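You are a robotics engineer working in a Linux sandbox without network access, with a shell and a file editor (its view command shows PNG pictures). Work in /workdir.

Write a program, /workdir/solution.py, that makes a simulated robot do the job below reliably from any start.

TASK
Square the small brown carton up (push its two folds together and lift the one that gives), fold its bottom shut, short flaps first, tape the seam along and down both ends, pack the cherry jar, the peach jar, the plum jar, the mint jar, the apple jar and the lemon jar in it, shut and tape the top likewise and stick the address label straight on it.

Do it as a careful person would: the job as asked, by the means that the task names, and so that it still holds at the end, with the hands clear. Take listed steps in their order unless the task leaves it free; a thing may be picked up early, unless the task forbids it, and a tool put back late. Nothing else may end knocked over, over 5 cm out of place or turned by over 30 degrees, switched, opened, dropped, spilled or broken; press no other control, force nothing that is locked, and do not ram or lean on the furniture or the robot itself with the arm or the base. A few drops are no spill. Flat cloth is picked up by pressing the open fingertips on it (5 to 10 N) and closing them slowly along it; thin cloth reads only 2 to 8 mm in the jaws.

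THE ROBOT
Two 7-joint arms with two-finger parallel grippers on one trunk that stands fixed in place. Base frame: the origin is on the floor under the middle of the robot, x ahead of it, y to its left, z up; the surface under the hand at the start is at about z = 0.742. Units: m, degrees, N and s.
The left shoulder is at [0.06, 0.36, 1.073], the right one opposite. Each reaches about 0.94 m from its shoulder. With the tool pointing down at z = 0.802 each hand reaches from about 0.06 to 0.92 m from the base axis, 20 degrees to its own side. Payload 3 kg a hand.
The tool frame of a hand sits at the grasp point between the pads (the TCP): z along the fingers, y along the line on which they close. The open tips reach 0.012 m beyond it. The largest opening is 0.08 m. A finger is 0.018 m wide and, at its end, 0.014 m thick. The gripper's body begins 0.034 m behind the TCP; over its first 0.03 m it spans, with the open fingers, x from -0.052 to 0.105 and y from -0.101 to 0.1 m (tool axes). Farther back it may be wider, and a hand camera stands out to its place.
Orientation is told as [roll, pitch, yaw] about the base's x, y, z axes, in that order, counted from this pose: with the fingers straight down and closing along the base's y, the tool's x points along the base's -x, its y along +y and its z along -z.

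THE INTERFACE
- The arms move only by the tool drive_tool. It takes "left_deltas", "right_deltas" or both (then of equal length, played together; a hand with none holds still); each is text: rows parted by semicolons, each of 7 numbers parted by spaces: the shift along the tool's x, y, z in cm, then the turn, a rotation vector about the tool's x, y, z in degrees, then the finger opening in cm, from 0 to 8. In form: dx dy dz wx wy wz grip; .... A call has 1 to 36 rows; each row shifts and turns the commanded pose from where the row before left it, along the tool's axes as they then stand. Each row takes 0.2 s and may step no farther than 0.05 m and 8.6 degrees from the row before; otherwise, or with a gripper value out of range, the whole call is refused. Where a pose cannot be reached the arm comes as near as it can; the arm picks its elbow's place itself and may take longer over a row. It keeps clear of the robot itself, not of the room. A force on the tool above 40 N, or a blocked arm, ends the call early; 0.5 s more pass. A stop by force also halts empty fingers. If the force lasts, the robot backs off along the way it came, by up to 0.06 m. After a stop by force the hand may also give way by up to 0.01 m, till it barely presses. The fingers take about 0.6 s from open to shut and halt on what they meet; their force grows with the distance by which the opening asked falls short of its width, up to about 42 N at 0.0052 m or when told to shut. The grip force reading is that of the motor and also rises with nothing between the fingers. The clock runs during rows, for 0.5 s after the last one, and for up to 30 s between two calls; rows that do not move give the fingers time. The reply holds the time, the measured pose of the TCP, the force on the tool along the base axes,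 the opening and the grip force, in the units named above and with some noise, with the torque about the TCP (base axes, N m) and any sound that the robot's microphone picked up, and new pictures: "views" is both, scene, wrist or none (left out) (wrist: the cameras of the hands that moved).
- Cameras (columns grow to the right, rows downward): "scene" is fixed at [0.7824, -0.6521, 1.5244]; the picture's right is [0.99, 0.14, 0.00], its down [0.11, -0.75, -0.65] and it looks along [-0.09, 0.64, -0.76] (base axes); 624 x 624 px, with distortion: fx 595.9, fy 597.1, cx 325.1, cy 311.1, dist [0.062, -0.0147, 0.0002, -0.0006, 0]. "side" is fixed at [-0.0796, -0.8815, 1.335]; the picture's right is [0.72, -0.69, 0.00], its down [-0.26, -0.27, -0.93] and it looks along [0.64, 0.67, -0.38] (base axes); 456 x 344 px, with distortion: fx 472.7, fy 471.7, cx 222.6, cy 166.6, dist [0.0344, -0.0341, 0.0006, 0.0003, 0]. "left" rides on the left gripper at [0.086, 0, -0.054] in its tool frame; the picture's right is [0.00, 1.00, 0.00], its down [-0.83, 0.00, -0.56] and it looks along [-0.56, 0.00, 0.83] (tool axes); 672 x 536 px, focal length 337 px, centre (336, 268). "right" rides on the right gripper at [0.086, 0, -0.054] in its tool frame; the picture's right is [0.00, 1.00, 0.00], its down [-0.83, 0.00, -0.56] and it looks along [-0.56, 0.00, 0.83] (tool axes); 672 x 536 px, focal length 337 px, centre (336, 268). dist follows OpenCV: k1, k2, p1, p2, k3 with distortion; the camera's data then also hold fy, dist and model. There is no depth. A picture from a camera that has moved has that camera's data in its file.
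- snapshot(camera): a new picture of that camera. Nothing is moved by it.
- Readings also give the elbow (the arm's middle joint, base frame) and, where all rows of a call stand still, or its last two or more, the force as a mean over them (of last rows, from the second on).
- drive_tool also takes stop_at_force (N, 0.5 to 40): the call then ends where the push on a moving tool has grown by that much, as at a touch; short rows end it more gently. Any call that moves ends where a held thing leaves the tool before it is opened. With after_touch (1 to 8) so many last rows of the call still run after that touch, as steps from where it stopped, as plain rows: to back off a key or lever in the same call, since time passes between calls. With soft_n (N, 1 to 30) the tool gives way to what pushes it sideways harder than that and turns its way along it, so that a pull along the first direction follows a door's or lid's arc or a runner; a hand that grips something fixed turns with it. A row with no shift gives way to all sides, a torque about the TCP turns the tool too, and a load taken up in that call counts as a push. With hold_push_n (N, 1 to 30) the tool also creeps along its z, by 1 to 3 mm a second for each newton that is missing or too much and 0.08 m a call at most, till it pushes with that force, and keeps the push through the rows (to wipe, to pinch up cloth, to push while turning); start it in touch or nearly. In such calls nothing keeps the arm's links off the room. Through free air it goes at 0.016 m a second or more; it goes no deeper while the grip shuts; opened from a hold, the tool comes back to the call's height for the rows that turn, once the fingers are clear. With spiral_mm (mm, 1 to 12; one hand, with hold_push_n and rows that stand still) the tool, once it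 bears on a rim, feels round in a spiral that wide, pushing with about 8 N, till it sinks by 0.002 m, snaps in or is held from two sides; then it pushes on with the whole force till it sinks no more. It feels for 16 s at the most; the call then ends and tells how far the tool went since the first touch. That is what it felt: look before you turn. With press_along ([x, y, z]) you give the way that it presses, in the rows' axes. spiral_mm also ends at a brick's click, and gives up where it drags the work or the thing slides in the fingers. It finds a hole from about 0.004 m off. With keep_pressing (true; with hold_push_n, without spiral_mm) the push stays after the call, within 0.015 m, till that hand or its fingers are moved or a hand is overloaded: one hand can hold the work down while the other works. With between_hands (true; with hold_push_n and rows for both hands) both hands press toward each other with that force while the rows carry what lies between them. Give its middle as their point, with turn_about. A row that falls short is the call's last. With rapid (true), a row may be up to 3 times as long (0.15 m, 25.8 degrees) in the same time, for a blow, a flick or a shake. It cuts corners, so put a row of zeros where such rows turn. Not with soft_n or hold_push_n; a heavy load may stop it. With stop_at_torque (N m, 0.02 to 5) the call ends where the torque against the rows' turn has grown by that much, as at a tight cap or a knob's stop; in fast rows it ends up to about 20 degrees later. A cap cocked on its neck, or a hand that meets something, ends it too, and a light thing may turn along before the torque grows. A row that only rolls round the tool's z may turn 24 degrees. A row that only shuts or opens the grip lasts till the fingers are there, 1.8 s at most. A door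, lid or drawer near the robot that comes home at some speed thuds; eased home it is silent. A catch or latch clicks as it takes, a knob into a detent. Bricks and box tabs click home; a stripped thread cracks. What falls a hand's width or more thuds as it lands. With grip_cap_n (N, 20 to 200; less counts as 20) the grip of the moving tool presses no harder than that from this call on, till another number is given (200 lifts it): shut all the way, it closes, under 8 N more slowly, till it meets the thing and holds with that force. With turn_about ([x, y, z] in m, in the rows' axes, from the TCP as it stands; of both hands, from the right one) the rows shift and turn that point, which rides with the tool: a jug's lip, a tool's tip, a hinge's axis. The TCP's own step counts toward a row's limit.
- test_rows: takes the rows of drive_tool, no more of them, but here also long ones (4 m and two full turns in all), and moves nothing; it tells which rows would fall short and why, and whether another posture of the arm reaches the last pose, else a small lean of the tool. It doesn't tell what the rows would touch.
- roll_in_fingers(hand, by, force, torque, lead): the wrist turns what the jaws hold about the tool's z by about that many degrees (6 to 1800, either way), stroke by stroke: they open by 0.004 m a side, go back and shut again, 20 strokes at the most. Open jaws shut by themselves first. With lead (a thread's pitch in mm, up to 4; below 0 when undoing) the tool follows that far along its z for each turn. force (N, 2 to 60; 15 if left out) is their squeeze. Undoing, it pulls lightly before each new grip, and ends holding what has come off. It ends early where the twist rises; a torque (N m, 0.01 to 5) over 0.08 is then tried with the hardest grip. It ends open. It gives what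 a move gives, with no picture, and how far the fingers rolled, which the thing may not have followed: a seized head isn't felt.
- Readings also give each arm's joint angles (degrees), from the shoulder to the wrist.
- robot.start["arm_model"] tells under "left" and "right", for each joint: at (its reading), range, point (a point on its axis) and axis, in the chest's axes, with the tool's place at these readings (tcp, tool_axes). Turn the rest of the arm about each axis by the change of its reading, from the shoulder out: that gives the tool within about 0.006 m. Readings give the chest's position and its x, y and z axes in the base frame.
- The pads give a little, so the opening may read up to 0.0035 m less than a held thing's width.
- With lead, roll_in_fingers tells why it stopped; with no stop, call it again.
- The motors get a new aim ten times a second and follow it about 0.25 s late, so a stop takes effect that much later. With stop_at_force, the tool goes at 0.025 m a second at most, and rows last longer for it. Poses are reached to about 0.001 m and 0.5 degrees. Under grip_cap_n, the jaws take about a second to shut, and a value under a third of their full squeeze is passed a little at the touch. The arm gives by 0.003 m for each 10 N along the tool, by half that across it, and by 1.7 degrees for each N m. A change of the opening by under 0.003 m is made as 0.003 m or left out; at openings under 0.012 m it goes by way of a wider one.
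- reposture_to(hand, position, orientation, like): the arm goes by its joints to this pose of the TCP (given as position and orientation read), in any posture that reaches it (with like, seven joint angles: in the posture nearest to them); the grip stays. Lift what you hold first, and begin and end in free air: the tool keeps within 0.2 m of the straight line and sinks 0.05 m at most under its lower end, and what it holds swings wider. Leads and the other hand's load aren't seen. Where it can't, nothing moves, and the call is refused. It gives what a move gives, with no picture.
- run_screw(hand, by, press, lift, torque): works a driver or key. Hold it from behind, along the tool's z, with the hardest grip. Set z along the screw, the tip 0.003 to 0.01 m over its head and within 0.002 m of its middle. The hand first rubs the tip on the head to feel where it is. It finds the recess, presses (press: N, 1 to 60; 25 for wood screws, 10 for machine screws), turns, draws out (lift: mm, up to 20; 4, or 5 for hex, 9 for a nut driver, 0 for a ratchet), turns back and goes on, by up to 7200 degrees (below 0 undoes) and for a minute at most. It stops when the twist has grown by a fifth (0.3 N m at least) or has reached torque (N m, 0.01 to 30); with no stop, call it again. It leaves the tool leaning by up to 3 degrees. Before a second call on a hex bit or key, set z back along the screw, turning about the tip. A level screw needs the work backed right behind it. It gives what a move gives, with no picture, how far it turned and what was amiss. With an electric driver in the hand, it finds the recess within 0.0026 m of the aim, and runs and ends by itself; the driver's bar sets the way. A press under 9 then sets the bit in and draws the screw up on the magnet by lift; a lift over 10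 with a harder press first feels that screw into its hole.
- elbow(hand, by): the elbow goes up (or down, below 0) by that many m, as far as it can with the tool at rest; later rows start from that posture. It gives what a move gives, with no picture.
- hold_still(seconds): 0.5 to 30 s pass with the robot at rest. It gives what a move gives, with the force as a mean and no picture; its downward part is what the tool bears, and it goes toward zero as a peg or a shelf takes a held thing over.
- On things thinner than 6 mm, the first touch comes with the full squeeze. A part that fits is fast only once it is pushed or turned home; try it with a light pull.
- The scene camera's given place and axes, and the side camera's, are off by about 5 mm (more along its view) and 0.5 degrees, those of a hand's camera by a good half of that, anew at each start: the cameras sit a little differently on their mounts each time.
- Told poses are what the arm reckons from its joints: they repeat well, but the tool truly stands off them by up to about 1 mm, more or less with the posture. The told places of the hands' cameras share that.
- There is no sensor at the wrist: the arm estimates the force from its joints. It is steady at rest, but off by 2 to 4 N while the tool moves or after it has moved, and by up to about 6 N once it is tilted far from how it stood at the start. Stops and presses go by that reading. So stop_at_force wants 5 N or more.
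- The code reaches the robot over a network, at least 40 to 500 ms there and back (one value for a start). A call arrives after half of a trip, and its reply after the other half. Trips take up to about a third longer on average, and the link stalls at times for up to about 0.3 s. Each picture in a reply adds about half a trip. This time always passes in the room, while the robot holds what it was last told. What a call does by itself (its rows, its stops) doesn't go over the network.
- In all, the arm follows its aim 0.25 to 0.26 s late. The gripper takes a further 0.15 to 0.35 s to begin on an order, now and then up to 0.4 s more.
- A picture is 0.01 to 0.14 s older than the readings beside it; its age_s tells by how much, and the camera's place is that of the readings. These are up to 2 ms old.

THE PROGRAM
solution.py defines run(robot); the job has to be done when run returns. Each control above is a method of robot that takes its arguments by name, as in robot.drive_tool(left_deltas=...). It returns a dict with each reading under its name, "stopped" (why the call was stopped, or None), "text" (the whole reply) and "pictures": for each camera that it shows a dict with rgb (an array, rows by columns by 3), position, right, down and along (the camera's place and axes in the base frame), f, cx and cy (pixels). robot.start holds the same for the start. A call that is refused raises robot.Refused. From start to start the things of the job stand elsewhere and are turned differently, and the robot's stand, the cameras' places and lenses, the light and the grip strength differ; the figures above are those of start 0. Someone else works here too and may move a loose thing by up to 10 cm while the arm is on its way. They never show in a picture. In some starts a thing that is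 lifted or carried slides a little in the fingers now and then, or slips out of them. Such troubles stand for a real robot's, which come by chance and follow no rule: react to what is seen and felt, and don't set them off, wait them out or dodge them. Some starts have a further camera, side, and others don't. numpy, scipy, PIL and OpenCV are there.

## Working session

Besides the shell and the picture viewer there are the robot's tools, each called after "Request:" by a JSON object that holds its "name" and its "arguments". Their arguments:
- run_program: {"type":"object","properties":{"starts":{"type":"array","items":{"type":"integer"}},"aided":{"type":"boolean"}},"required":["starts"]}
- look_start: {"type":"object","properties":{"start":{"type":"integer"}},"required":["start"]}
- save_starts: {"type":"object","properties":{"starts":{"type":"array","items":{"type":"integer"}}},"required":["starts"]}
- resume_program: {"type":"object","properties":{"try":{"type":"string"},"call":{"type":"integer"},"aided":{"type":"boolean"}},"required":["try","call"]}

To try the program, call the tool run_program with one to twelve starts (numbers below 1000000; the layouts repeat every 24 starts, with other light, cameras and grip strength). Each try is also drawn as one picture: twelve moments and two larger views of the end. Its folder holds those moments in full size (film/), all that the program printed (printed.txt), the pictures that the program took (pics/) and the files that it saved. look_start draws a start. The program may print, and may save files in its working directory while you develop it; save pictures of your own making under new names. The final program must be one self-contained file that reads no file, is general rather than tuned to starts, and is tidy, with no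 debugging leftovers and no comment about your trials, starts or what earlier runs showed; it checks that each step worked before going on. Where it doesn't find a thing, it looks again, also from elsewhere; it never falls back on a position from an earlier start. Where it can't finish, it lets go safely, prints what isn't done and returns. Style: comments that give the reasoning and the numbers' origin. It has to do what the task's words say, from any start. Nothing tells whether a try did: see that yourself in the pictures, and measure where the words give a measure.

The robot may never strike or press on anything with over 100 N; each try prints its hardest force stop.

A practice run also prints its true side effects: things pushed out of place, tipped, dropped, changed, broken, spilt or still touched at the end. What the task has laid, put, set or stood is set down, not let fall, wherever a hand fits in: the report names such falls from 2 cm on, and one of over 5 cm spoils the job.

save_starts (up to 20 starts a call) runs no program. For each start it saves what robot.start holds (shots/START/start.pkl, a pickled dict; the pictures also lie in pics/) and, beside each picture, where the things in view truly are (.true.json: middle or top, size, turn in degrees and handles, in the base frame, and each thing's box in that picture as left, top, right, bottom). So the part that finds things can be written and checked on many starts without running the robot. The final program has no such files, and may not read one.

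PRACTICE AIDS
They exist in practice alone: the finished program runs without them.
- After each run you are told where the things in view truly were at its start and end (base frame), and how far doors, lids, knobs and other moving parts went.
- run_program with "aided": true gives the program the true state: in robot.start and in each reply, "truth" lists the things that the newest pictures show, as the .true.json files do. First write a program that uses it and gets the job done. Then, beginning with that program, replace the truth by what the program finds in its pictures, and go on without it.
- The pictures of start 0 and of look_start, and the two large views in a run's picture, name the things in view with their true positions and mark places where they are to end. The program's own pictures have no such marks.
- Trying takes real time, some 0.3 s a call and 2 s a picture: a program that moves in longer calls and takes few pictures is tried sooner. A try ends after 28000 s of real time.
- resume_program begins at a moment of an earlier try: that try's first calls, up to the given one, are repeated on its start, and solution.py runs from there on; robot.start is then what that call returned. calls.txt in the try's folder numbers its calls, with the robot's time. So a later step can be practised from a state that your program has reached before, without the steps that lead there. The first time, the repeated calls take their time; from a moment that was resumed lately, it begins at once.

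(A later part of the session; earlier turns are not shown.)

```bash
cd /workdir; sed -n 480,945p src/f_job.py
```

```text
        arms.both(lambda hand: [*(creasing(hand, angle) for angle in range(deepest, 29, -15)),
                                creasing(hand, 30) + 0.1 * Z])
        self.spread = self.look_at_box(self.spread)

        # The right fingers hold both short flaps down on the wall's edge, which also anchors the carton.
        box = self.box
        hold = rim_pose(box, 0, -0.079, 10)
        arms.together({"left": [Pose(box.at(-0.02, 0.2, 0.15), box.down(-90, -30), 8)], "right": [hold + 0.1 * Z]})
        arms.go("right", hold + 0.05 * Z, hold + 0.004 * Z, step=0.015, wait=2)
        arms.press("right", -Z, 0.006)
        self.fold_long_flap("left", self.spread[0], 0.006)
        arms.go("right", hold + 0.05 * Z - 0.02 * box.left)
        _, rest = self.look_at_box((90, self.spread[1]), ["right"])

        # Now the left hand is the anchor. It stands up on its pads meanwhile, or the carton would tip.
        box = self.box
        anchor = [rim_pose(box, -0.025, 0.04, lean) - 0.006 * Z for lean in (40, 30, 20, 10)]
        arms.go("left", *anchor, swing=5)
        self.fold_long_flap("right", rest, 0.003)
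        arms.go("left", *anchor[::-1], swing=5)
        # The right hand turns about its near finger till the far one lies on the left flap, and frees the left hand.
        pressing, pivot = arms.aim["right"], box.at(-0.012, 0.05 - HALF_W, CARD / 2)
        twisted = pressing.turned(turn(Z, 33), pivot)
        arms.go("right", *[pressing.turned(turn(Z, angle) @ turn(box.left, -3), pivot) for angle in (0, 8, 16, 24, 33)])
        arms.creep("right", twisted, twisted - 0.0065 * Z, swing=1)
        shut = fold_pose(box, "left", 90)
        arms.go("left", shut + 0.01 * box.left + 0.015 * Z, shut + 0.12 * box.left + 0.08 * Z)
        if min(self.look_at_box((90, 90), ["left"])) < 72:
            raise Trouble("the long flaps are not shut")

    def fold_long_flap(self, hand, rest, press):
        box = self.box
        beside = fold_pose(box, hand, rest) + 0.025 * SIDE[hand] * box.left
        self.arms.go(hand, beside + 0.06 * Z, beside)
        self.arms.go(hand, *[fold_pose(box, hand, angle) for angle in np.linspace(rest, 76, 17)])
        # At 90 degrees the flap lands hard on the short ones.
        self.arms.creep(hand, fold_pose(box, hand, 83), fold_pose(box, hand, 90), fold_pose(box, hand, 90) - press * Z)

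    # ------------------------------------------------------------ taping

    def find_gun(self, views, share):
        """Tells whether it is seen where it was last. One that has fallen may point any way."""
        gun, _, found = locate(views, gun_outline, redness, GUN_Z, self.room.gun.pose, 0.2, 180, *HANDLE_FIT)
        if found < share:
            return False
        gun.heading = (gun.heading + 180) % 360 - 180
        stays, self.room.gun = norm(gun.origin - self.room.gun.origin) < 0.015, gun
        return stays

    def grip_gun(self):
        """Finds the gun, makes sure from close above that it still lies there, and grips its handle."""
        arms, room = self.arms, self.room
        for shift in (0, -0.04, 0.02, -0.02, 0.04, 0):
            views = []
            for a, n, yaw in ((0.04, -0.05, -90), (0.05, 0, -180)):
                arms.repose("left", Pose(room.gun.at(a + shift, n, 0.21), room.gun.down(yaw), 8))
                views += arms.look("left")
            if not self.find_gun(views, 0.5):
                continue
            arms.go("left", gun_pose(room.gun).opened(8) + 0.08 * Z, step=0.03, wait=1)
            if self.find_gun(arms.look("left"), 0.7):
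                pose = gun_pose(room.gun).opened(5)
                arms.go("left", pose + 0.05 * Z, pose + 0.02 * Z, step=0.015)
                arms.go("left", pose + 0.006 * Z, step=0.005)
                arms.creep("left", pose)
                arms.set_grip("left", 0, grip_cap_n=200)
                if abs(arms.opening("left") - GUN_HANDLE) < 0.004:
                    return
            arms.go("left", arms.aim["left"].opened(5), gun_pose(room.gun).opened(5) + 0.2 * Z, step=0.025)
        raise Trouble("the tape gun cannot be picked up")

    def over_gun(self):
        """Between the gun's place and the carton, where the wrist has room to turn it."""
        return Pose((0.62, self.box.origin[1] + 0.25, 1.1), turn(Y, 35) @ gun_pose(self.gun_home).axes, 0)

    def carry_gun(self, errand):
        """Tries an errand till it succeeds. For that the gun is picked up as need be, also where it has fallen."""
        arms, holding = self.arms, self.arms.aim["right"]
        for _ in range(5):
            try:
                if not self.hold:
                    self.grip_gun()
                    self.gun_home, self.hold = self.gun_home or self.room.gun, GunHold(hub_rim(arms.picture("left")))
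                    arms.shift("left", 0.02 * Z, step=0.01)
                    arms.shift("left", 0.18 * Z, step=0.03)
                    arms.repose("left", self.over_gun(), GUN_ALOFT)
                if errand():
                    return
            except Slipped:
                self.hold, self.room.gun = None, Frame(*arms.aim["left"].place[:2], self.gun_home.heading, GUN_Z)
                arms.go("right", holding, step=CREEP)
                arms.go("left", arms.aim["left"].opened(8).raised_to(1.0))
        raise Trouble("the tape gun does not stay in the fingers")

    def bring_gun(self):
        """Nose down to the near end. If it has turned in the fingers, it is laid back to be taken anew."""
        self.arms.go("left", self.hold.pose(self.box, -0.128, 0.06, 90, 0.08))
        seated = np.median(abs(hub_rim(self.arms.picture("left")) - self.hold.rim)) < 15  # pixels: 4 degrees or 3 mm
        if not seated:
            self.put_gun_back()
        return seated

    def put_gun_back(self):
        """It comes down from high up, because its nose may hang low."""
        arms, home = self.arms, gun_pose(self.gun_home) - self.hold.slid * self.gun_home.along
        arms.go("left", arms.aim["left"].raised_to(1.08), self.over_gun())
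        arms.repose("left", home + 0.2 * Z)
        arms.go("left", home + 0.02 * Z, step=0.015)
        arms.go("left", home, step=0.006, wait=2)
        arms.set_grip("left", 5)
        self.room.gun, self.gun_home, self.hold = self.gun_home, None, None
        arms.shift("left", 0.2 * Z)
        return True

    def roll(self, *path, **options):
        """Leads the gun's roller through points (a, h, pitch)."""
        self.arms.go("left", *[self.hold.pose(self.box, *point) for point in path], **options)

    def pin_carton(self):
        """The right hand holds it by the top of its wall, beside the seam, with about 20 N."""
        arms, hold = self.arms, rim_pose(self.box, 0, -0.068, 38)
        arms.go("right", arms.aim["right"] + 0.02 * Z, hold + 0.025 * Z, hold + 0.006 * Z, step=0.02, wait=1)
        arms.creep("right", hold - 0.0075 * Z)

    def roll_on_wall(self, a, heights, pitch, force):
        """From a, the roller goes in to the end wall and along it. Returns where it touched and whether tape stuck.

        Tape that sticks is heard to rip off the roll. That takes some 4 N at the roller, which is all that
        a grip of 25 N can give through so long a lever. So a weak hand is turned askew on the handle:
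        its fingers then wedge it, with a leverage that grows by 3 % for each degree.
        """
        arms, hold, inward = self.arms, self.hold, -np.sign(a)

        def lag():
            return -inward * arms.lag("left", hold.roller) @ self.box.along

        def wanted():
            """The arm gives by about 0.27 mm for each newton, and by 1.7 degrees for each newton metre."""
            return force * (0.00027 + np.radians(1.7) * (arms.aim["left"].axes @ hold.roller)[2] ** 2)

        self.roll((a, heights[0], pitch), step=0.004, wait=2)
        free = lag()
        touch, aim = a + inward * np.array(arms.press("left", inward * self.box.along, wanted(), hold.roller))
        # Each newton at the roller takes 6 N of grip, or 10 degrees.
        hold.askew = -inward * np.clip(10 * (force - arms.reply["left_grip_force"] / 6.2), 0, 18)
        self.roll((aim, heights[0], pitch), swing=1.5, wait=1)
        arms.sounds = ""
        for h in heights[1:]:
            aim += inward * np.clip(wanted() + free - lag(), -0.001, 0.0015)
            self.roll((aim, h, pitch), step=0.005, wait=1)
        return touch, "rip" in arms.sounds

    def lay_strip(self, force):
        """Up the near wall, along the seam and down the far wall, where the blade cuts the tape."""
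        arms, hold, roll = self.arms, self.hold, self.roll
        end, heights = HALF_L + CARD / 2 + ROLLER_R, np.linspace(-0.011, -TAIL, 5)
        for more in (0, 0.5, 1):
            roll((-end - 0.02, 0.03, 90), (-end - 0.02, -TAIL, 74))
            near, stuck = self.roll_on_wall(-end - 0.012, heights[::-1], 74, force + more)
            # Eased off, the fingers pull the handle straight; it has then rocked out by its width times the angle.
            hold.slid, hold.askew = hold.slid + GUN_HANDLE * sin(abs(hold.askew)), 0
            roll((near, heights[0], 74), step=0.005, wait=3)
            # Under load the roller locks on the edge, so it is eased round it.
            roll((near + 0.003, 0.001, 78), (near + 0.005, 0.009, 85), (near + 0.011, 0.015, 92),
                 (near + 0.021, 0.018, 100), step=0.008, swing=4, wait=2)
            if stuck:
                break
        else:
            raise Trouble("the tape does not take")
        top = 0.018 - arms.press("left", -Z, 0.003, hold.roller)[1]
        roll((near + 0.044, top, 100), step=0.008, wait=1)
        self.pin_carton()  # the tape now holds the flaps
        # The gun tips back on the way: below 135 degrees its blade would cut the tape at the far wall.
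        # The arm's reach, and lower down the leaflet, allow no more than 143.
        far = near + 2 * end
        roll((0, top, 104), (0.046, top, 118), (far - 0.029, top, 143), step=0.012, swing=5)
        roll((far - 0.016, top - 0.001, 143), (far - 0.004, top, 143), (far + 0.006, 0.004, 143), step=0.005)
        wall, _ = self.roll_on_wall(far + 0.009, heights, 143, force)
        # Tipped forward, the blade meets the tape. The roller eases off and goes on a little, which keeps that taut.
        arms.sounds = ""
        for k, pitch in enumerate(range(137, 116, -4)):
            roll((wall - 0.002 + 0.001 * k, -TAIL - 0.002 * (k + 1), pitch), swing=2, wait=2)
            if "snap" in arms.sounds or norm(arms.lag("left")) > 0.006:  # or the gun's frame bears on the carton
                break
        roll((wall + 0.012, -TAIL, pitch), (wall + 0.014, 0.04, 115), step=0.02)
        roll((0.05, 0.08, 90, 0.1))

    def taped(self):
        """Looks at both ends, and tells whether tape covers the seam and runs down each of them."""
        arms, box = self.arms, self.box
        arms.shift("right", 0.1 * Z)
        self.flank()
        if min(self.look_at_box((90, 90))) < 72:
            raise Trouble("the tape does not hold the flaps")
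        box = self.box
        arms.repose("right", Pose(box.at(-0.14, -0.01, 0.11), box.down(0, 10), 8), NEAR_END)
        arms.repose("left", Pose(box.at(0.14, 0.01, 0.11), box.down(-180, -10), 8), FAR_END)
        far, near = arms.look(*HANDS)
        self.flank()
        seam, end = [(a, CARD / 2) for a in np.linspace(-0.1, 0.1, 11)], HALF_L + CARD / 2
        depths = (-0.01, -0.018, -0.026, -0.034)  # the other strip's tails may reach up to here
        found = [tape_contrast([far, near], box, seam), tape_contrast([near], box, [(-end, h) for h in depths]),
                 tape_contrast([far], box, [(end, h) for h in depths])]
        return all((contrasts > 0.1).mean() > 0.7 for contrasts in found)  # tape gives 0.3, bare card 0

    def tape(self):
        for again in (0, 1):
            if again:
                self.arms.go("right", rim_pose(self.box, 0, -0.068, 38) + 0.08 * Z)
                self.pin_carton()
            self.carry_gun(self.bring_gun)
            self.lay_strip(5.2 + again)
            self.carry_gun(self.put_gun_back)
            if self.taped():
                return
        raise Trouble("the tape does not cover the seam and both ends")

    # ------------------------------------------------------------ turning over

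    def turn_over(self):
        """Both hands lay the carton on its far end; then the left one lifts it upright by a flap."""
        arms, box, work = self.arms, self.box, self.work
        # The hands clamp it near the end that comes up, so that they stay high over the table.
        start, heading = box.at(-0.068, 0, -0.024), 10
        lying = vec(work.origin[0] + 0.07, work.origin[1], TABLE + HALF_L + CARD / 2 + 0.068)
        rim = FLAP + WALL_H - 0.023  # from the clamp to the open flaps' edges

        def clamp(*stages, **options):
            arms.both(lambda hand: [clamp_pose(hand, *stage) for stage in stages], **options)

        for hand, like in (("left", (15, 25, 0, 125, 120, 70, -160)), ("right", (-10, 45, 20, 90, 65, 85, -130))):
            arms.repose(hand, clamp_pose(hand, start + 0.15 * Z, box.heading, 0, -0.04), like)
        clamp((start, box.heading, 0, -0.025), (start, box.heading, 0, -0.008), step=0.025)
        clamp((start, box.heading, 0, 0.005), step=0.003, wait=2)  # about 9 N
        arc = []
        for roll in np.linspace(0, 90, 13):
            place = start + (lying - start) * roll / 90
            place[2] = TABLE + 0.02 + (lying[2] - TABLE) * sin(roll) + rim * cos(roll)
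            arc.append((place, box.heading + (heading - box.heading) * roll / 90, roll, 0.005))
        clamp(*arc, step=0.02)
        clamp((lying, heading, 90, 0.005), step=0.005, wait=2)
        clamp((lying, heading, 90, -0.006), step=0.004)
        clamp((lying + 0.02 * Z, heading, 90, -0.03), (lying + 0.12 * Z, heading, 90, -0.05))
        self.withdraw("right")

        def carrying(place, yaw, roll, grip=0):
            return Pose(place, turn(Z, yaw) @ down(180, 0, roll - 90), grip)

        ahead = turn(Z, heading)
        pinch = carrying(lying + ahead @ vec(0.022 - rim, HALF_W, -0.058), heading, 0, 4)
        arms.repose("left", Pose((0.48, work.origin[1] + 0.18, 1.08), down(-90), 4))
        arms.repose("left", pinch + ahead @ vec(-0.08, 0.02, 0.12), (50, 32, 0, 135, -120, 85, -14))
        arms.go("left", pinch - 0.05 * ahead[:, 0], pinch, step=0.02, wait=1)
        self.pinch_flap("left")
        stand, arc = work.at(0.01, HALF_W, FLAP - 0.022), []
        for roll in np.linspace(0, 90, 13):
            place = pinch.place + (stand - pinch.place) * roll / 90
            place[2] = TABLE + 0.025 + (pinch.place[2] - TABLE) * cos(roll) + (stand[2] - TABLE) * sin(roll)
            arc.append(carrying(place, heading + (work.heading - heading) * roll / 90, roll))
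        arms.go("left", *arc, step=0.02)
        arms.go("left", carrying(stand, work.heading, 90), step=0.006, wait=2)
        arms.set_grip("left", 3)
        arms.shift("left", 0.1 * Z)
        self.box = work

    # ------------------------------------------------------------ packing

    def pack(self):
        self.room.carton = self.box
        for name, slot in zip(JAR_TINTS, SLOTS):
            hand = self.hand_for(name)
            self.get_in(name, slot)
            self.shove_carton(hand, 0)
        self.flank()
        views = []
        for pair in self.side_views("not all the jars are seen to stand in the carton"):
            views += pair
            self.spread = self.find_box(pair, self.spread) or self.spread
            lids = gather_lids(views, self.box.origin[:2], 0.13, TABLE + 1.5 * CARD + JAR_H)
            if sum(self.room.in_carton(lid_place(group)) for group in lids) >= len(SLOTS):
                self.room.carton = None
                return

    def get_in(self, name, slot):
        for _ in range(5):
            with suppress(Cramped):
                if self.carry(name, self.pack_jar, *slot):
                    return
                continue
            try:  # it was moved to where only a leaning hand gets it,
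                self.carry(name, self.set_aside)
            except Cramped:  # or under a flap, so the carton gives way by a flap's width
                self.shove_carton(self.hand_for(name), -FLAP * SIDE[self.hand_for(name)])
        raise Trouble(f"the {name} jar does not get into the carton")

    def shove_carton(self, hand, offset):
        """Draws the open carton sideways by the inside of a long wall, till it stands that far left of its place."""
        arms, box = self.arms, self.box
        way, yaw = offset - self.work.local(box.origin)[1], box.heading + SLOTS[0][2]
        if abs(way) < 0.025:
            return
        # In line with its balance point it does not turn. It weighs about as much as half a jar.
        a = sum(a for a, _ in self.packed) / (len(self.packed) + 0.5)
        wall = box.at(a, 0, -0.005) + np.sign(way) * box.axes @ vec(-0.006, HALF_W - 0.019, 0)  # the fingers' corner
        shift = way * self.work.left
        path = box.at(0, 0, -0.005), wall, wall + shift, box.at(0, 0, 0.01) + shift, box.at(0, 0, 0.11) + shift
        arms.go(hand, arms.aim[hand].raised_to(TRANSIT).opened(0))
        self.swing_to(hand, box.at(0, 0, 0.11), yaw, 0)
        arms.go(hand, *[upright_grip(place, yaw, 0, 0) for place in path], step=0.008)
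        self.box = Frame(*(box.origin + shift)[:2], box.heading, box.origin[2])
        self.flank()
        self.spread = self.look_at_box(self.spread)
        self.room.carton = self.box

    def pack_jar(self, hand, name, a, n, yaw, lean, push):
        arms, side = self.arms, SIDE[hand]
        self.take_jar(hand, name, [PACK_GRIP], [lean])
        del self.room.jars[name]
        box = self.box
        yaw += box.heading

        def at(a, n, h, grip=0):
            return upright_grip(box.at(a, n, h), yaw, lean, grip)

        # The jar comes in from the side, between the short flaps. At the ends the floor is two cards thick.
        low = TABLE + (2 * CARD if a else CARD) + JAR_H + PACK_GRIP - UPRIGHT
        arms.go(hand, arms.aim[hand].raised_to(TRANSIT), step=0.03)
        self.swing_to(hand, box.at(0.9 * a, 0.17 * side, 0.11), yaw, lean)
        arms.go(hand, at(0.9 * a, n, 0.11), at(a, n, 0.06), wait=1)
        arms.go(hand, at(a, n, low + 0.006), step=0.012, wait=1)
        arms.go(hand, at(a, n, low), step=0.003, wait=2)
        if not self.holds_jar(hand):
            raise Slipped(name)
        arms.set_grip(hand, 5.4)
        arms.shift(hand, 0.025 * Z, step=0.012)
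        if push:
            arms.go(hand, at(a, n - 0.045 * push, low + 0.025), at(a, n - 0.045 * push, low), step=0.012, wait=1)
            arms.go(hand, at(a, 0.0115 * push, low), step=0.005, wait=2)
            arms.go(hand, at(a, 0.005 * push, low), at(a, 0.005 * push, low + 0.03), step=0.015)
        self.packed.append(vec(a, 0.048 * push if push else n))
        arms.go(hand, at(0.8 * a, 0, 0.11, JAR_OPEN))

    # ------------------------------------------------------------ the label

    def take_label(self):
        arms, room = self.arms, self.room
        for shift in (0, -0.04, 0.02, -0.02):
            label = room.label
            arms.repose("right", Pose(label.at(shift - 0.07, 0, 0.17), label.down(), 8))
            label, _, share = locate(arms.look("right"), label_outline, whiteness, LABEL_Z, label.pose, 0.12, 21)
            if share < 0.6:
                continue
            room.label = label
            # Its near end sticks out of the feeder. It is pinched a little above its plane, so as not to lever it.
            # Without a slant the wrist would not bend far enough for a feeder that is turned to the left.
            slant = np.clip(label.heading - bearing("right", label.origin) - 5, 0, 20)
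            pinch = label_pose(label.at(LABEL_BITE - LABEL_L / 2, 0, 0.004), label.heading, slant, 3)
            arms.repose("right", pinch - 0.06 * label.along + 0.12 * Z, (-70, 70, 63, 122, -150, 36, 0))
            arms.go("right", pinch - 0.04 * label.along, pinch, step=0.02, wait=1)
            arms.set_grip("right", 1.4)
            arms.set_grip("right", 0, grip_cap_n=25)
            arms.shift("right", 0.02 * Z, step=0.005)
            arms.shift("right", 0.04 * Z + 0.01 * label.along, step=0.008)
            arms.shift("right", 0.07 * Z + 0.01 * label.along, step=0.015)
            return slant
        raise Trouble("the label is not to be seen")

    def lay_label(self, slant):
        arms, box, free = self.arms, self.box, LABEL_L - LABEL_BITE

        def laying(h, back=0.0, grip=0):
            """The label hangs at 46 degrees. Its far end lands first, and the hand sinks round that end."""
            chord = free - np.interp(h, [0.018, 0.05], [0.0025, 0.0005])
            a = LABEL_L / 2 - np.sqrt(chord ** 2 - min(h, 0.07) ** 2)
            return label_pose(box.at(a - back, LABEL_N, CARD / 2 + h), box.heading, slant, grip)

        arms.go("right", laying(0.13), laying(0.09), step=0.03, wait=2)
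        arms.go("right", *map(laying, (0.07, 0.06, 0.05, 0.04, 0.03, 0.024, 0.019)), step=0.006, wait=1)
        # The glue holds on to the lower finger, which is therefore drawn out slowly, along the label.
        arms.set_grip("right", 1.2)
        arms.go("right", laying(0.019, 0.035, 1.2), step=0.004, wait=1)
        arms.go("right", label_pose(box.at(-0.12, LABEL_N, 0.14), box.heading, slant, 1.2))

    def dab_label(self):
        """From the middle outward, with about 10 N. Rubbing would drag the carton along."""
        arms, box = self.arms, self.box

        def dabbing(a, h, grip):
            return Pose(box.at(a, LABEL_N, CARD / 2 + TIP + h), box.down(), grip)

        heights = (0.012, *np.arange(0.005, -0.004, -CREEP), -0.003, -0.003, 0.012, 0.012)
        arms.repose("right", dabbing(0, 0.15, 0))
        for grip in (0, 4):
            arms.go("right", dabbing(0, 0.02, grip), wait=2)
            arms.go("right", *[dabbing(0.016 * place, h, grip) for place in (0, 1, 2, 3, -1, -2, -3) for h in heights])
        arms.shift("right", 0.1 * Z)

    def stick_label(self):
        """A label that is not on the carton afterwards may have stayed on its feeder, and is looked for there."""
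        for _ in range(3):
            self.withdraw("left")
            with suppress(Slipped):
                self.lay_label(self.take_label())
                self.dab_label()
            self.arms.go("right", self.arms.aim["right"].raised_to(0.98).opened(8))
            self.flank()
            self.look_at_box((90, 90))
            label, _, share = locate(self.arms.look(*HANDS), label_outline, whiteness, UPRIGHT + CARD / 2,
                                     (*self.box.at(0, LABEL_N)[:2], self.box.heading), 0.04, 21)
            if share > 0.5:
                self.withdraw(*HANDS)
                if abs(label.heading - self.box.heading) > 5:
                    raise Trouble("the label does not lie straight")
                return
        raise Trouble("the label does not get onto the carton")

    # ------------------------------------------------------------ all of it

    def steps(self):
        return [("find the things", self.survey),
                ("square the carton up", self.square_up),
                ("stand it bottom up", self.stand_bottom_up),
                ("spread the long bottom flaps", lambda: self.splay(11)),  # the pinching has bent them
                ("fold the bottom shut", lambda: self.fold_shut(112)),
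                ("tape the bottom", self.tape),
                ("turn the carton over", self.turn_over),
                ("spread the long top flaps", lambda: self.splay(0)),
                ("pack the jars", self.pack),
                ("fold the top shut", lambda: self.fold_shut(106)),  # the jars stop the short flaps sooner
                ("tape the top", self.tape),
                ("stick the label on", self.stick_label)]

    def let_go(self):
        """Lays the gun back, lowers whatever else is held till it bears on something, and takes the hands away."""
        arms, failures = self.arms, (Trouble, self.arms.robot.Refused)
        for hand in HANDS:
            arms.aim[hand] = arms.reading(hand).opened(arms.aim[hand].grip)
        with suppress(*failures):
            if self.hold and arms.opening("left") > GUN_HANDLE / 2:
                arms.shift("left", -0.1 * arms.aim["left"].axes @ self.hold.roller, step=0.005)  # 2 cm off the carton
                self.put_gun_back()
        holding = [hand for hand in HANDS if arms.aim[hand].grip == 0 and arms.opening(hand) > 0.0015]
        with suppress(*failures):
            if holding:
                drop = min(arms.aim[hand].place[2] for hand in holding) - TABLE - 0.03
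                arms.together({hand: [arms.aim[hand] - drop * Z] for hand in holding}, step=0.01, stop_at_force=6)
        for hand in HANDS:
            with suppress(*failures):
                arms.set_grip(hand, min(100 * arms.opening(hand) + 1.2, 8))
                arms.go(hand, arms.aim[hand].raised_to(1.05), step=0.015)


def run(robot):
    job = Job(robot)
    steps = job.steps()
    for index, (name, step) in enumerate(steps):
        try:
            step()
        except (Trouble, robot.Refused) as trouble:
            job.let_go()
            print(f"Stopped: {trouble}. Not done: {'; '.join(name for name, _ in steps[index:])}.")
            return
    print("The carton is packed, taped and labelled.")
```

```bash
cd /workdir; cat src/b_see.py
```

```text
# ---------------------------------------------------------------- seeing

class View:
    """A hand camera's picture. Pixels that show the robot's hands are NaN."""

    def __init__(self, hand, picture, hiding, mount):
        self.hand, self.focal = hand, picture["f"]
        self.centre = vec(picture["cx"], picture["cy"])
        self.told_place = np.array(picture["position"], float)
        self.told_axes = np.column_stack([picture["right"], picture["down"], picture["along"]])
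        self.remount(mount)
        self.rgb = picture["rgb"].astype(np.float32)
        hidden = np.zeros(self.rgb.shape[:2], np.uint8)
        for corners in hiding:
            corners = corners[(corners - self.place) @ self.axes[:, 2] > 0.02]
            if len(corners) > 2:
                cv2.fillConvexPoly(hidden, cv2.convexHull(self.pixels(corners).astype(np.int32)), 1)
        self.rgb[hidden > 0] = np.nan

    def remount(self, mount):
        """mount: how the camera truly sits against its told place, a shift and a turn in its own axes."""
        self.place = self.told_place + self.told_axes @ mount[:3]
        self.axes = self.told_axes @ Rotation.from_rotvec(mount[3:], degrees=True).as_matrix()

    def pixels(self, points):
        rays = (points - self.place) @ self.axes
        return self.centre + self.focal * rays[..., :2] / np.maximum(rays[..., 2:], 1e-3)

    def cast(self, pixel, z):
        ray = self.axes @ np.append((pixel - self.centre) / self.focal, 1.0)
        return self.place + ray * (z - self.place[2]) / ray[2]

    def colours(self, points):
        """The colours seen at a two-dimensional array of points."""
        uv = np.clip(self.pixels(points), -9, 9999).astype(np.float32)
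        return cv2.remap(self.rgb, uv, None, cv2.INTER_LINEAR, borderValue=(np.nan,) * 3)


def level_grid(middle, reach, z, step):
    xs, ys = (np.arange(c - r, c + r, step) for c, r in zip(middle, np.broadcast_to(reach, 2)))
    return np.stack([*np.meshgrid(xs, ys, indexing="ij"), np.full((len(xs), len(ys)), z)], -1)


def circle(radius, count):
    angles = np.arange(count) * 360 / count
    return radius * np.column_stack([cos(angles), sin(angles), 0 * angles])


# Each of these rises where the named thing begins, whatever the exposure and the colour cast.

def cardness(rgb):
    """Card is brighter and yellower than wood, and yellower than glare."""
    return (2 * rgb[..., 1] - 0.7 * rgb[..., 0] - rgb[..., 2]) / 60


def redness(rgb):
    return 4 * (rgb[..., 0] + rgb[..., 2] - 2 * rgb[..., 1]) / (rgb.sum(-1) + 60)


def greyness(rgb):
    """Grey paper against reddish wood."""
    return (2 * rgb[..., 1] - 1.4 * rgb[..., 0]) / 60


def whiteness(rgb):
    return rgb.min(-1) / 100


CORNERS = ((1, -1), (1, 1), (-1, 1), (-1, -1))  # of a rectangle, anticlockwise


def edge(start, end, count=20):
    """Points along a straight edge with their outward direction, for an outline run anticlockwise."""
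    start, end = np.array(start, float), np.array(end, float)
    shares = (np.arange(count) + 1) / (count + 1)
    outward = np.cross(end - start, Z)
    return np.array([(start + (end - start) * s, outward / norm(outward)) for s in shares])


def search_outline(views, outline, feature, z, middle, reach, headings, step=0.003):
    """The pose (x, y, heading) near the middle at which the outline best follows the pictures' edges."""
    half = int(norm(outline[:, 0, :2]).max() / step) + 2
    grid = level_grid(middle, np.add(reach, half * step), z, step)
    layers, scores = np.round(outline[:, 0, 2] / 0.015), [0] * len(headings)
    for layer in set(layers):  # the pictures are laid on each height that the outline has
        part = outline[layers == layer]
        slopes = np.zeros((2, *grid.shape[:2]), np.float32)
        for view in views:
            level = cv2.GaussianBlur(feature(view.colours(grid + part[:, 0, 2].mean() * Z)), (0, 0), 1.2)
            slope = np.nan_to_num(np.gradient(level))
            # Saturated, so that a long faint edge counts for more than a short glaring one.
            slopes += slope / (np.hypot(*slope) + 0.05)
        for (index, heading), axis in product(enumerate(headings), range(2)):
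            points, outward = (part @ turn(Z, heading).T).transpose(1, 0, 2)
            kernel = np.zeros((2 * half + 1,) * 2, np.float32)
            np.add.at(kernel, tuple(np.round(points[:, :2] / step).astype(int).T + half), -outward[:, axis])
            scores[index] += cv2.filter2D(slopes[axis], -1, kernel)[half:-half, half:-half]
    index, i, j = np.unravel_index(np.argmax(scores), np.shape(scores))
    return vec(*grid[i + half, j + half, :2], headings[index])


def fit_outline(views, shape, feature, z, guess, spread):
    """Moves an outline onto the nearest edges in the pictures.

    guess holds x, y, heading and then the arguments of shape; spread is how far each may be off.
    Returns the fitted values and the share of the visible outline that lies on an edge.
    """
    def placed(values):
        frame, outline = Frame(*values[:3], z), shape(*values[3:])
        return frame.world(outline[:, 0]), outline[:, 1] @ frame.axes.T

    guess, spread = np.array(guess, float), np.array(spread, float)
    values, share = guess, 0.0
    for reach in (0.012, 0.006, 0.004):
        points, outward = placed(values)
        offsets = np.arange(-reach - 0.002, reach + 0.00201, 0.0005)
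        sideways = np.cross(Z, outward)
        found, visible = [], 0
        for view in views:
            lines = points[:, None] + outward[:, None] * offsets[:, None]
            level = sum(feature(view.colours(lines + sideways[:, None] * s)) for s in (-0.002, 0, 0.002)) / 3
            level = cv2.blur(np.nan_to_num(level, nan=1e4), (3, 1))
            fall = level[:, :-6] - level[:, 6:]  # over 3 mm, which spans a blurred edge
            seen = level.max(1) < 100
            peak = (fall * (1 - 0.4 * (offsets[3:-3] / reach) ** 2)).argmax(1)
            usable = seen & (fall.max(1) > 0.08)
            pixel = view.pixels(points + outward * offsets[3:-3][peak, None])
            tangent = view.pixels(points + sideways * 0.001) - view.pixels(points)
            across = tangent[:, ::-1] * (1, -1) / norm(tangent)[:, None]
            # Scaled so that the misses come out in metres at the thing.
            across *= ((points - view.place) @ view.axes[:, 2] / view.focal)[:, None]
            found.append((view, usable, pixel, across))
            visible += seen.sum()

        def misses(trial):
            moved = placed(trial)[0]
            return np.concatenate([((v.pixels(moved) - p) * a).sum(1)[u] for v, u, p, a in found])

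        def cost(trial):
            return np.append(misses(trial) / (reach / 6), (trial - guess) / spread)

        values = least_squares(cost, values, loss="cauchy", x_scale=spread, max_nfev=15).x
        # An outline that is mostly hidden cannot reach a good share.
        share = (abs(misses(values)) < 0.002).sum() / max(visible, 0.45 * len(points))
    return values, share


def ring_depth(view, middles, radius=LID_RING):
    """How much darker than the white on both sides the ring is, in blue, at 24 places round each middle."""
    blue = [view.colours(middles[:, None] + circle(radius + d, 24))[..., 2] for d in (-0.003, 0, 0.0026)]
    return (blue[0] + blue[2]) / 2 - blue[1], np.minimum(blue[0], blue[2]) - blue[1]


def find_lids(view, middle, reach, z):
    """Upright jars in one picture: a list of (pixel of the lid's middle, its ring's tint)."""
    step = 0.0015
    grid = level_grid(middle, reach, z, step)
    blue = view.colours(grid)[..., 2]

    def shifted(offset):
        shift = np.float32([[1, 0, -offset[1] / step], [0, 1, -offset[0] / step]])
        return cv2.warpAffine(blue, shift, blue.shape[::-1], borderValue=np.nan)

    # A lid is a white disc with a dark ring, brighter than what lies round it.
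    score = 0
    for way in circle(1.0, 16):
        inner, ring, outer, beyond = (shifted(way * r) for r in (0.011, LID_RING, 0.0172, 0.025))
        score = score + np.tanh(((inner + outer) / 2 - ring) / 8) + 0.6 * np.tanh((inner - beyond) / 25)
    score = np.nan_to_num(score / 16)
    lids = []
    while score.max() > 0.8 and len(lids) < 12:
        i, j = np.unravel_index(score.argmax(), score.shape)
        score[max(i - 20, 0):i + 21, max(j - 20, 0):j + 21] = 0
        near = level_grid(grid[i, j, :2], 0.0024, z, 0.0002).reshape(-1, 3)
        depth, clear = ring_depth(view, near)
        k = np.nan_to_num(np.sqrt(np.maximum(depth, 0)).mean(1)).argmax()
        white, ring = (view.colours(near[k] + circle(r, 24)[None])[0] for r in (0.0105, LID_RING))
        white = np.percentile(white, 70, 0)
        ringed = (clear[k] > -2).mean() > 0.55 and (depth[k] > 2).mean() > 0.8
        if ringed and white.min() > max(70, 0.68 * white.max()) and depth[k].mean() > 5:
            lids.append((view.pixels(near[k]), 1 - np.median(ring, 0) / white))
    return lids


# Direction of the light that each lid's ring takes away (red, green, blue), in the task's order.
JAR_TINTS = {"cherry": (0.36, 0.67, 0.65), "peach": (0.14, 0.40, 0.91), "plum": (0.53, 0.63, 0.57),
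             "mint": (0.60, 0.33, 0.72), "apple": (0.42, 0.59, 0.69), "lemon": (0.09, 0.17, 0.98)}
# In a bright picture the orange ring looks yellow. The share of green in the jam's colour still tells them apart.
JAM_GREEN = {"cherry": 0.2, "peach": 0.3, "plum": 0.23, "mint": 0.5, "apple": 0.29, "lemon": 0.4}


def gather_lids(views, middle, reach, z=TABLE + JAR_H):
    """Groups the lids of several pictures by place: one list of (view, pixel, tint) for each jar."""
    groups = []
    for view in views:
        for pixel, tint in find_lids(view, middle, reach, z):
            place = view.cast(pixel, TABLE + JAR_H)
            same = [group for group in groups if norm(lid_place(group) - place) < 0.02]
            if same:
                same[0].append((view, pixel, tint))
            else:
                groups.append([(view, pixel, tint)])
    return groups


def lid_place(group):
    places = np.array([view.cast(pixel, TABLE + JAR_H) for view, pixel, _ in group])
    ranges = norm(places - [view.place for view, _, _ in group])
    return np.average(places, 0, ranges ** -4)  # near, steep views are much the better ones


def jam_green(group):
    """The paler half of what the cameras see of a jar's side is its label and gleam, and is left out."""
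    ring, depths = lid_place(group) + circle(JAR_R, 36), vec(0.022, 0.03, 0.038, 0.046)[:, None, None]
    seen = [view.colours(ring[np.argsort(norm(ring - view.place))[:11]] - depths * Z) for view, _, _ in group]
    rgb = np.reshape(seen, (-1, 3)) + 4
    paleness = rgb.min(1) / rgb.max(1)
    return np.median((rgb[:, 1] / rgb.sum(1))[paleness <= np.nanmedian(paleness)])


def name_jars(groups, names, places=None):
    """Gives each name the group whose ring and jam have the best fitting colours, and which is near its old place."""
    if not groups or not names:
        return {}
    tints = np.array([sum(tint for _, _, tint in group) for group in groups])
    cost = norm((tints / norm(tints)[:, None])[None] - np.array([JAR_TINTS[name] for name in names])[:, None])
    greens = np.subtract.outer([JAM_GREEN[name] for name in names], [jam_green(group) for group in groups])
    cost += 2 * np.nan_to_num(abs(greens), nan=0.05)
    cost += [0.5 / len(group) for group in groups]  # a lid that one picture alone shows may be none
    if places:
        cost += [[norm(lid_place(group) - places[name]) > 0.13 for group in groups] for name in names]
    return {names[row]: groups[column] for row, column in zip(*linear_sum_assignment(cost))}


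def find_fallen_jar(views, name, middle, reach):
    """A jar on its side shows a pale neck between its jam and its golden lid. Returns its Frame, lid ahead, or None."""
    # Four bands over its upper half, each at a distance from its middle and with a radius: foot, shoulder, neck, lid.
    bands = np.array([(a, r * sin(angle), r * cos(angle)) for angle in range(-75, 76, 25)
                      for a, r in ((-0.022, JAR_R), (0.008, JAR_R), (0.0145, 0.0205), (0.022, JAR_R))])
    jam = 1 - 0.93 * np.divide(JAR_TINTS[name], max(JAR_TINTS[name]))  # the ring's colour, but deeper
    hues = np.array([jam / jam.max(), jam / jam.max(), (1, 1, 1), (1, 0.8, 0.35)])
    z = TABLE + JAR_R + 0.005  # it lies on the table or on the flat carton
    middles, headings = level_grid(middle[:2], reach, z, 0.003).reshape(-1, 3), range(0, 360, 10)
    scores = np.zeros((len(headings), len(middles)))
    for (index, heading), view in product(enumerate(headings), views):
        rgb = view.colours(middles[:, None] + bands @ turn(Z, heading).T).reshape(len(middles), -1, 4, 3) + 4
        rgb /= rgb.max(-1, keepdims=True)
        _, shoulder, neck, lid = rgb.min(-1).mean(1).T
        paler = np.maximum(neck - np.maximum(shoulder, lid), 0)
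        scores[index] += np.nan_to_num(paler * np.exp(-norm(rgb - hues).mean(1).sum(1))) / len(views)
    index, best = np.unravel_index(scores.argmax(), scores.shape)
    return Frame(*middles[best, :2], headings[index], z) if scores.max() > 0.055 else None  # a jar gives 0.1 to 0.3


def fit_mounts(groups):
    """How each hand camera truly sits: a lid must come out at the same place from every side."""
    spread = np.repeat([0.002, 0.25], 3)  # the told mounts are off by about 3 mm and 0.3 degrees in all

    def cost(values):
        mounts = dict(zip(HANDS, values.reshape(2, 6) * spread))
        misses = []
        for group in groups:
            for view, _, _ in group:
                view.remount(mounts[view.hand])
            place = lid_place(group)
            misses += [(view.pixels(place) - pixel) / 0.5 for view, pixel, _ in group]
        return np.concatenate([values, *misses])

    values = least_squares(cost, np.zeros(12), loss="soft_l1", f_scale=2.0).x
    return dict(zip(HANDS, values.reshape(2, 6) * spread))


# The flat carton's frame has its origin midway between the folds, with the bottom flaps toward -a.
FOLD = 0.18                            # from there to each fold
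FLAT_DEPTH = WALL_H / 2 + FLAP + 0.0005  # and to the long flaps' edges


def lying_outline(angle=2.0):
    """The upper layer of the lying carton, opened by this angle: a level long wall and a sloping short one."""
    a, n = FLAT_DEPTH, FOLD - CARD
    short = a - np.interp(angle, [2, 10], [0, 0.0035])  # when flat, the longer flap shows from underneath
    low, high = 0.004, 0.0045 + 2 * HALF_W * sin(angle)
    right = -n + 2 * HALF_W * (1 - cos(angle))
    ridge = right + 2 * HALF_L - 0.008
    return np.vstack([edge((a, n, low), (-a, n, low), 30), edge((-a, right, high), (a, right, high), 30),
                      edge((-a, ridge, high), (-a, right, high)), edge((a, right, high), (a, ridge, high)),
                      edge((-short, n, low), (-short, ridge, high), 14),
                      edge((short, ridge, high), (short, n, low), 14)])


def top_outline(left=90.0, right=90.0, skew=0.0):
    """The long flaps of a standing carton, about their creases. 90 is shut, 0 upright, -90 spread out."""
    edges = []
    for side, angle in ((1, left), (-1, right)):
        crease = vec(side * HALF_W * sin(skew), side * HALF_W * cos(skew), 0)
        rim = crease + FLAP * vec(0, -side * sin(angle), cos(angle))
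        inner, outer = (rim, crease + side * Y * CARD / 2) if angle > 0 else (crease, rim)
        end = side * X * (HALF_L - CARD / 2)
        corners = [inner + end, outer + end, outer - end, inner - end]
        edges += [edge(corners[i], corners[i + 1], count=count) for i, count in enumerate((12, 24, 12))]
    return np.vstack(edges)


def rim_outline(lean=0.0, skew=0.0):
    """The edges of the four open flaps. The short ones stand upright, the long ones lean outward."""
    corners = [vec(a * HALF_L + n * HALF_W * sin(skew), n * HALF_W * cos(skew), FLAP) for a, n in CORNERS]
    shifts = [FLAP * vec(0, n * sin(lean), cos(lean) - 1) * abs(n) for n in (-1, 0, 1, 0)]
    return np.vstack([edge(corners[i - 1] + shift, corners[i] + shift) for i, shift in enumerate(shifts)])


# The tape gun lies on its side. Its frame has a along the handle and its origin at the handle's mid height.
GUN_Z = TABLE + 0.029
GUN_HUB, GUN_ROLLER, ROLLER_R = vec(0.129, 0.028, 0.026), vec(0.235, -0.032, 0), 0.0115
HANDLE_FIT = [0.012], [0.003]  # the handle is tall and looks wider from the side, so its half width is fitted too


def gun_outline(half_width):
    """The red parts: the handle and the hub of the roll."""
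    ways, w = circle(1.0, 30), half_width
    return np.vstack([edge((-0.055, -w, 0), (0.045, -w, 0), count=16), edge((0.045, w, 0), (-0.055, w, 0), count=16),
                      edge((-0.058, w, 0.006), (-0.058, -w, 0.006), count=10),
                      np.stack([GUN_HUB + 0.036 * ways, ways], 1)])


def hub_rim(picture):
    """How far the held gun's red hub reaches along a fan of rays in the picture. It is 4 cm from the camera."""
    angles, lengths = np.arange(0, 100, 10), np.arange(0, 440, 2)
    rays = (130, 80) + lengths[:, None] * np.column_stack([cos(angles), sin(angles)])[:, None]
    rgb = cv2.blur(cv2.remap(picture["rgb"], rays.astype(np.float32), None, cv2.INTER_LINEAR), (3, 1)) + 1.0
    yellow = (rgb[..., 1] - rgb[..., 2]) / rgb[..., 0]
    return lengths[(yellow[:, 5:] - yellow[:, :-5]).argmax(1)]  # the tape begins there


def tape_contrast(views, box, places):
    """How much more amber than the card beside it the carton's middle line is at places (a, h)."""
    ns = vec(-0.046, -0.04, 0.04, 0.046, -0.012, -0.004, 0.004, 0.012)
    points = box.world(np.array([[(a, n, h) for n in ns] for a, h in places]))
    rgb = np.array([view.colours(points) for view in views])
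    amber = (rgb[..., 0] - rgb[..., 2]) / (rgb[..., 0] + rgb[..., 2] + 20)
    return np.nanmax(np.nanmean(amber[..., 4:], 2) - np.nanmean(amber[..., :4], 2), 0)  # one view is free of glare


def label_outline():
    corners = [(a * LABEL_L / 2, n * LABEL_W / 2, 0) for a, n in CORNERS]
    return np.vstack([edge(corners[i - 1], corners[i], count=15) for i in range(4)])


# The leaflet leans back on a stand. Its frame has its origin at the middle of its foot.
LEAFLET_HALF, LEAFLET_SLOPE = 0.21, 0.63


def leaflet_outline():
    w, top = LEAFLET_HALF, vec(LEAFLET_SLOPE, 0, 1) * 0.025
    return np.vstack([edge(w * Y, -w * Y, 60), edge(-w * Y, top - w * Y, 12), edge(top + w * Y, w * Y, 12)])


def table_edges(views, middle):
    """x of the table's front edge and y of its right and left ends, found outward from the y middle."""
    step = 0.002
    grid = level_grid((0.65, middle), (0.2, 0.75), TABLE, step)
    rgb = np.array([view.colours(grid) for view in views])
    wood = np.nanmax((rgb[..., 0] - rgb[..., 2]) / (rgb[..., 0] + rgb[..., 2] + 20), 0)  # one view is free of glare
    # The wall and the next table are not brown; things on the table hide only part of a line across it.
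    brown = np.nanpercentile(wood[len(wood) // 3:], 60, 0)
    plain = np.flatnonzero(cv2.blur(np.nan_to_num(brown), (1, 9))[:, 0] < 0.6 * np.nanmedian(brown))
    ys = grid[0, :, 1]
    right = max(ys[plain][ys[plain] < middle - 0.3], default=ys[0])
    left = min(ys[plain][ys[plain] > middle + 0.3], default=ys[-1])
    # The floor is wooden too, but darker.
    light = np.log(rgb.sum(-1) + 30)[:, :, (ys > right) & (ys < left)]
    rise = np.nan_to_num(np.nanmedian(light[:, 4:] - light[:, :-4], (0, 2)))
    return grid[rise.argmax() + 2, 0, 0], right, left


def locate(views, shape, feature, z, near, reach, swing, extra=(), extra_spread=()):
    """A thing within reach and swing of the pose near: its Frame, its shape's values, the fit's share."""
    headings = near[2] + np.arange(-swing, swing + 0.1, 3)
    starts = (search_outline(views, shape(*extra), feature, z, near[:2], reach, headings), near)
    values, share = max((fit_outline(views, shape, feature, z, [*start, *extra], [0.01, 0.01, 4, *extra_spread])
                         for start in starts), key=lambda fit: fit[1])
    return Frame(*values[:3], z), values[3:], share
```

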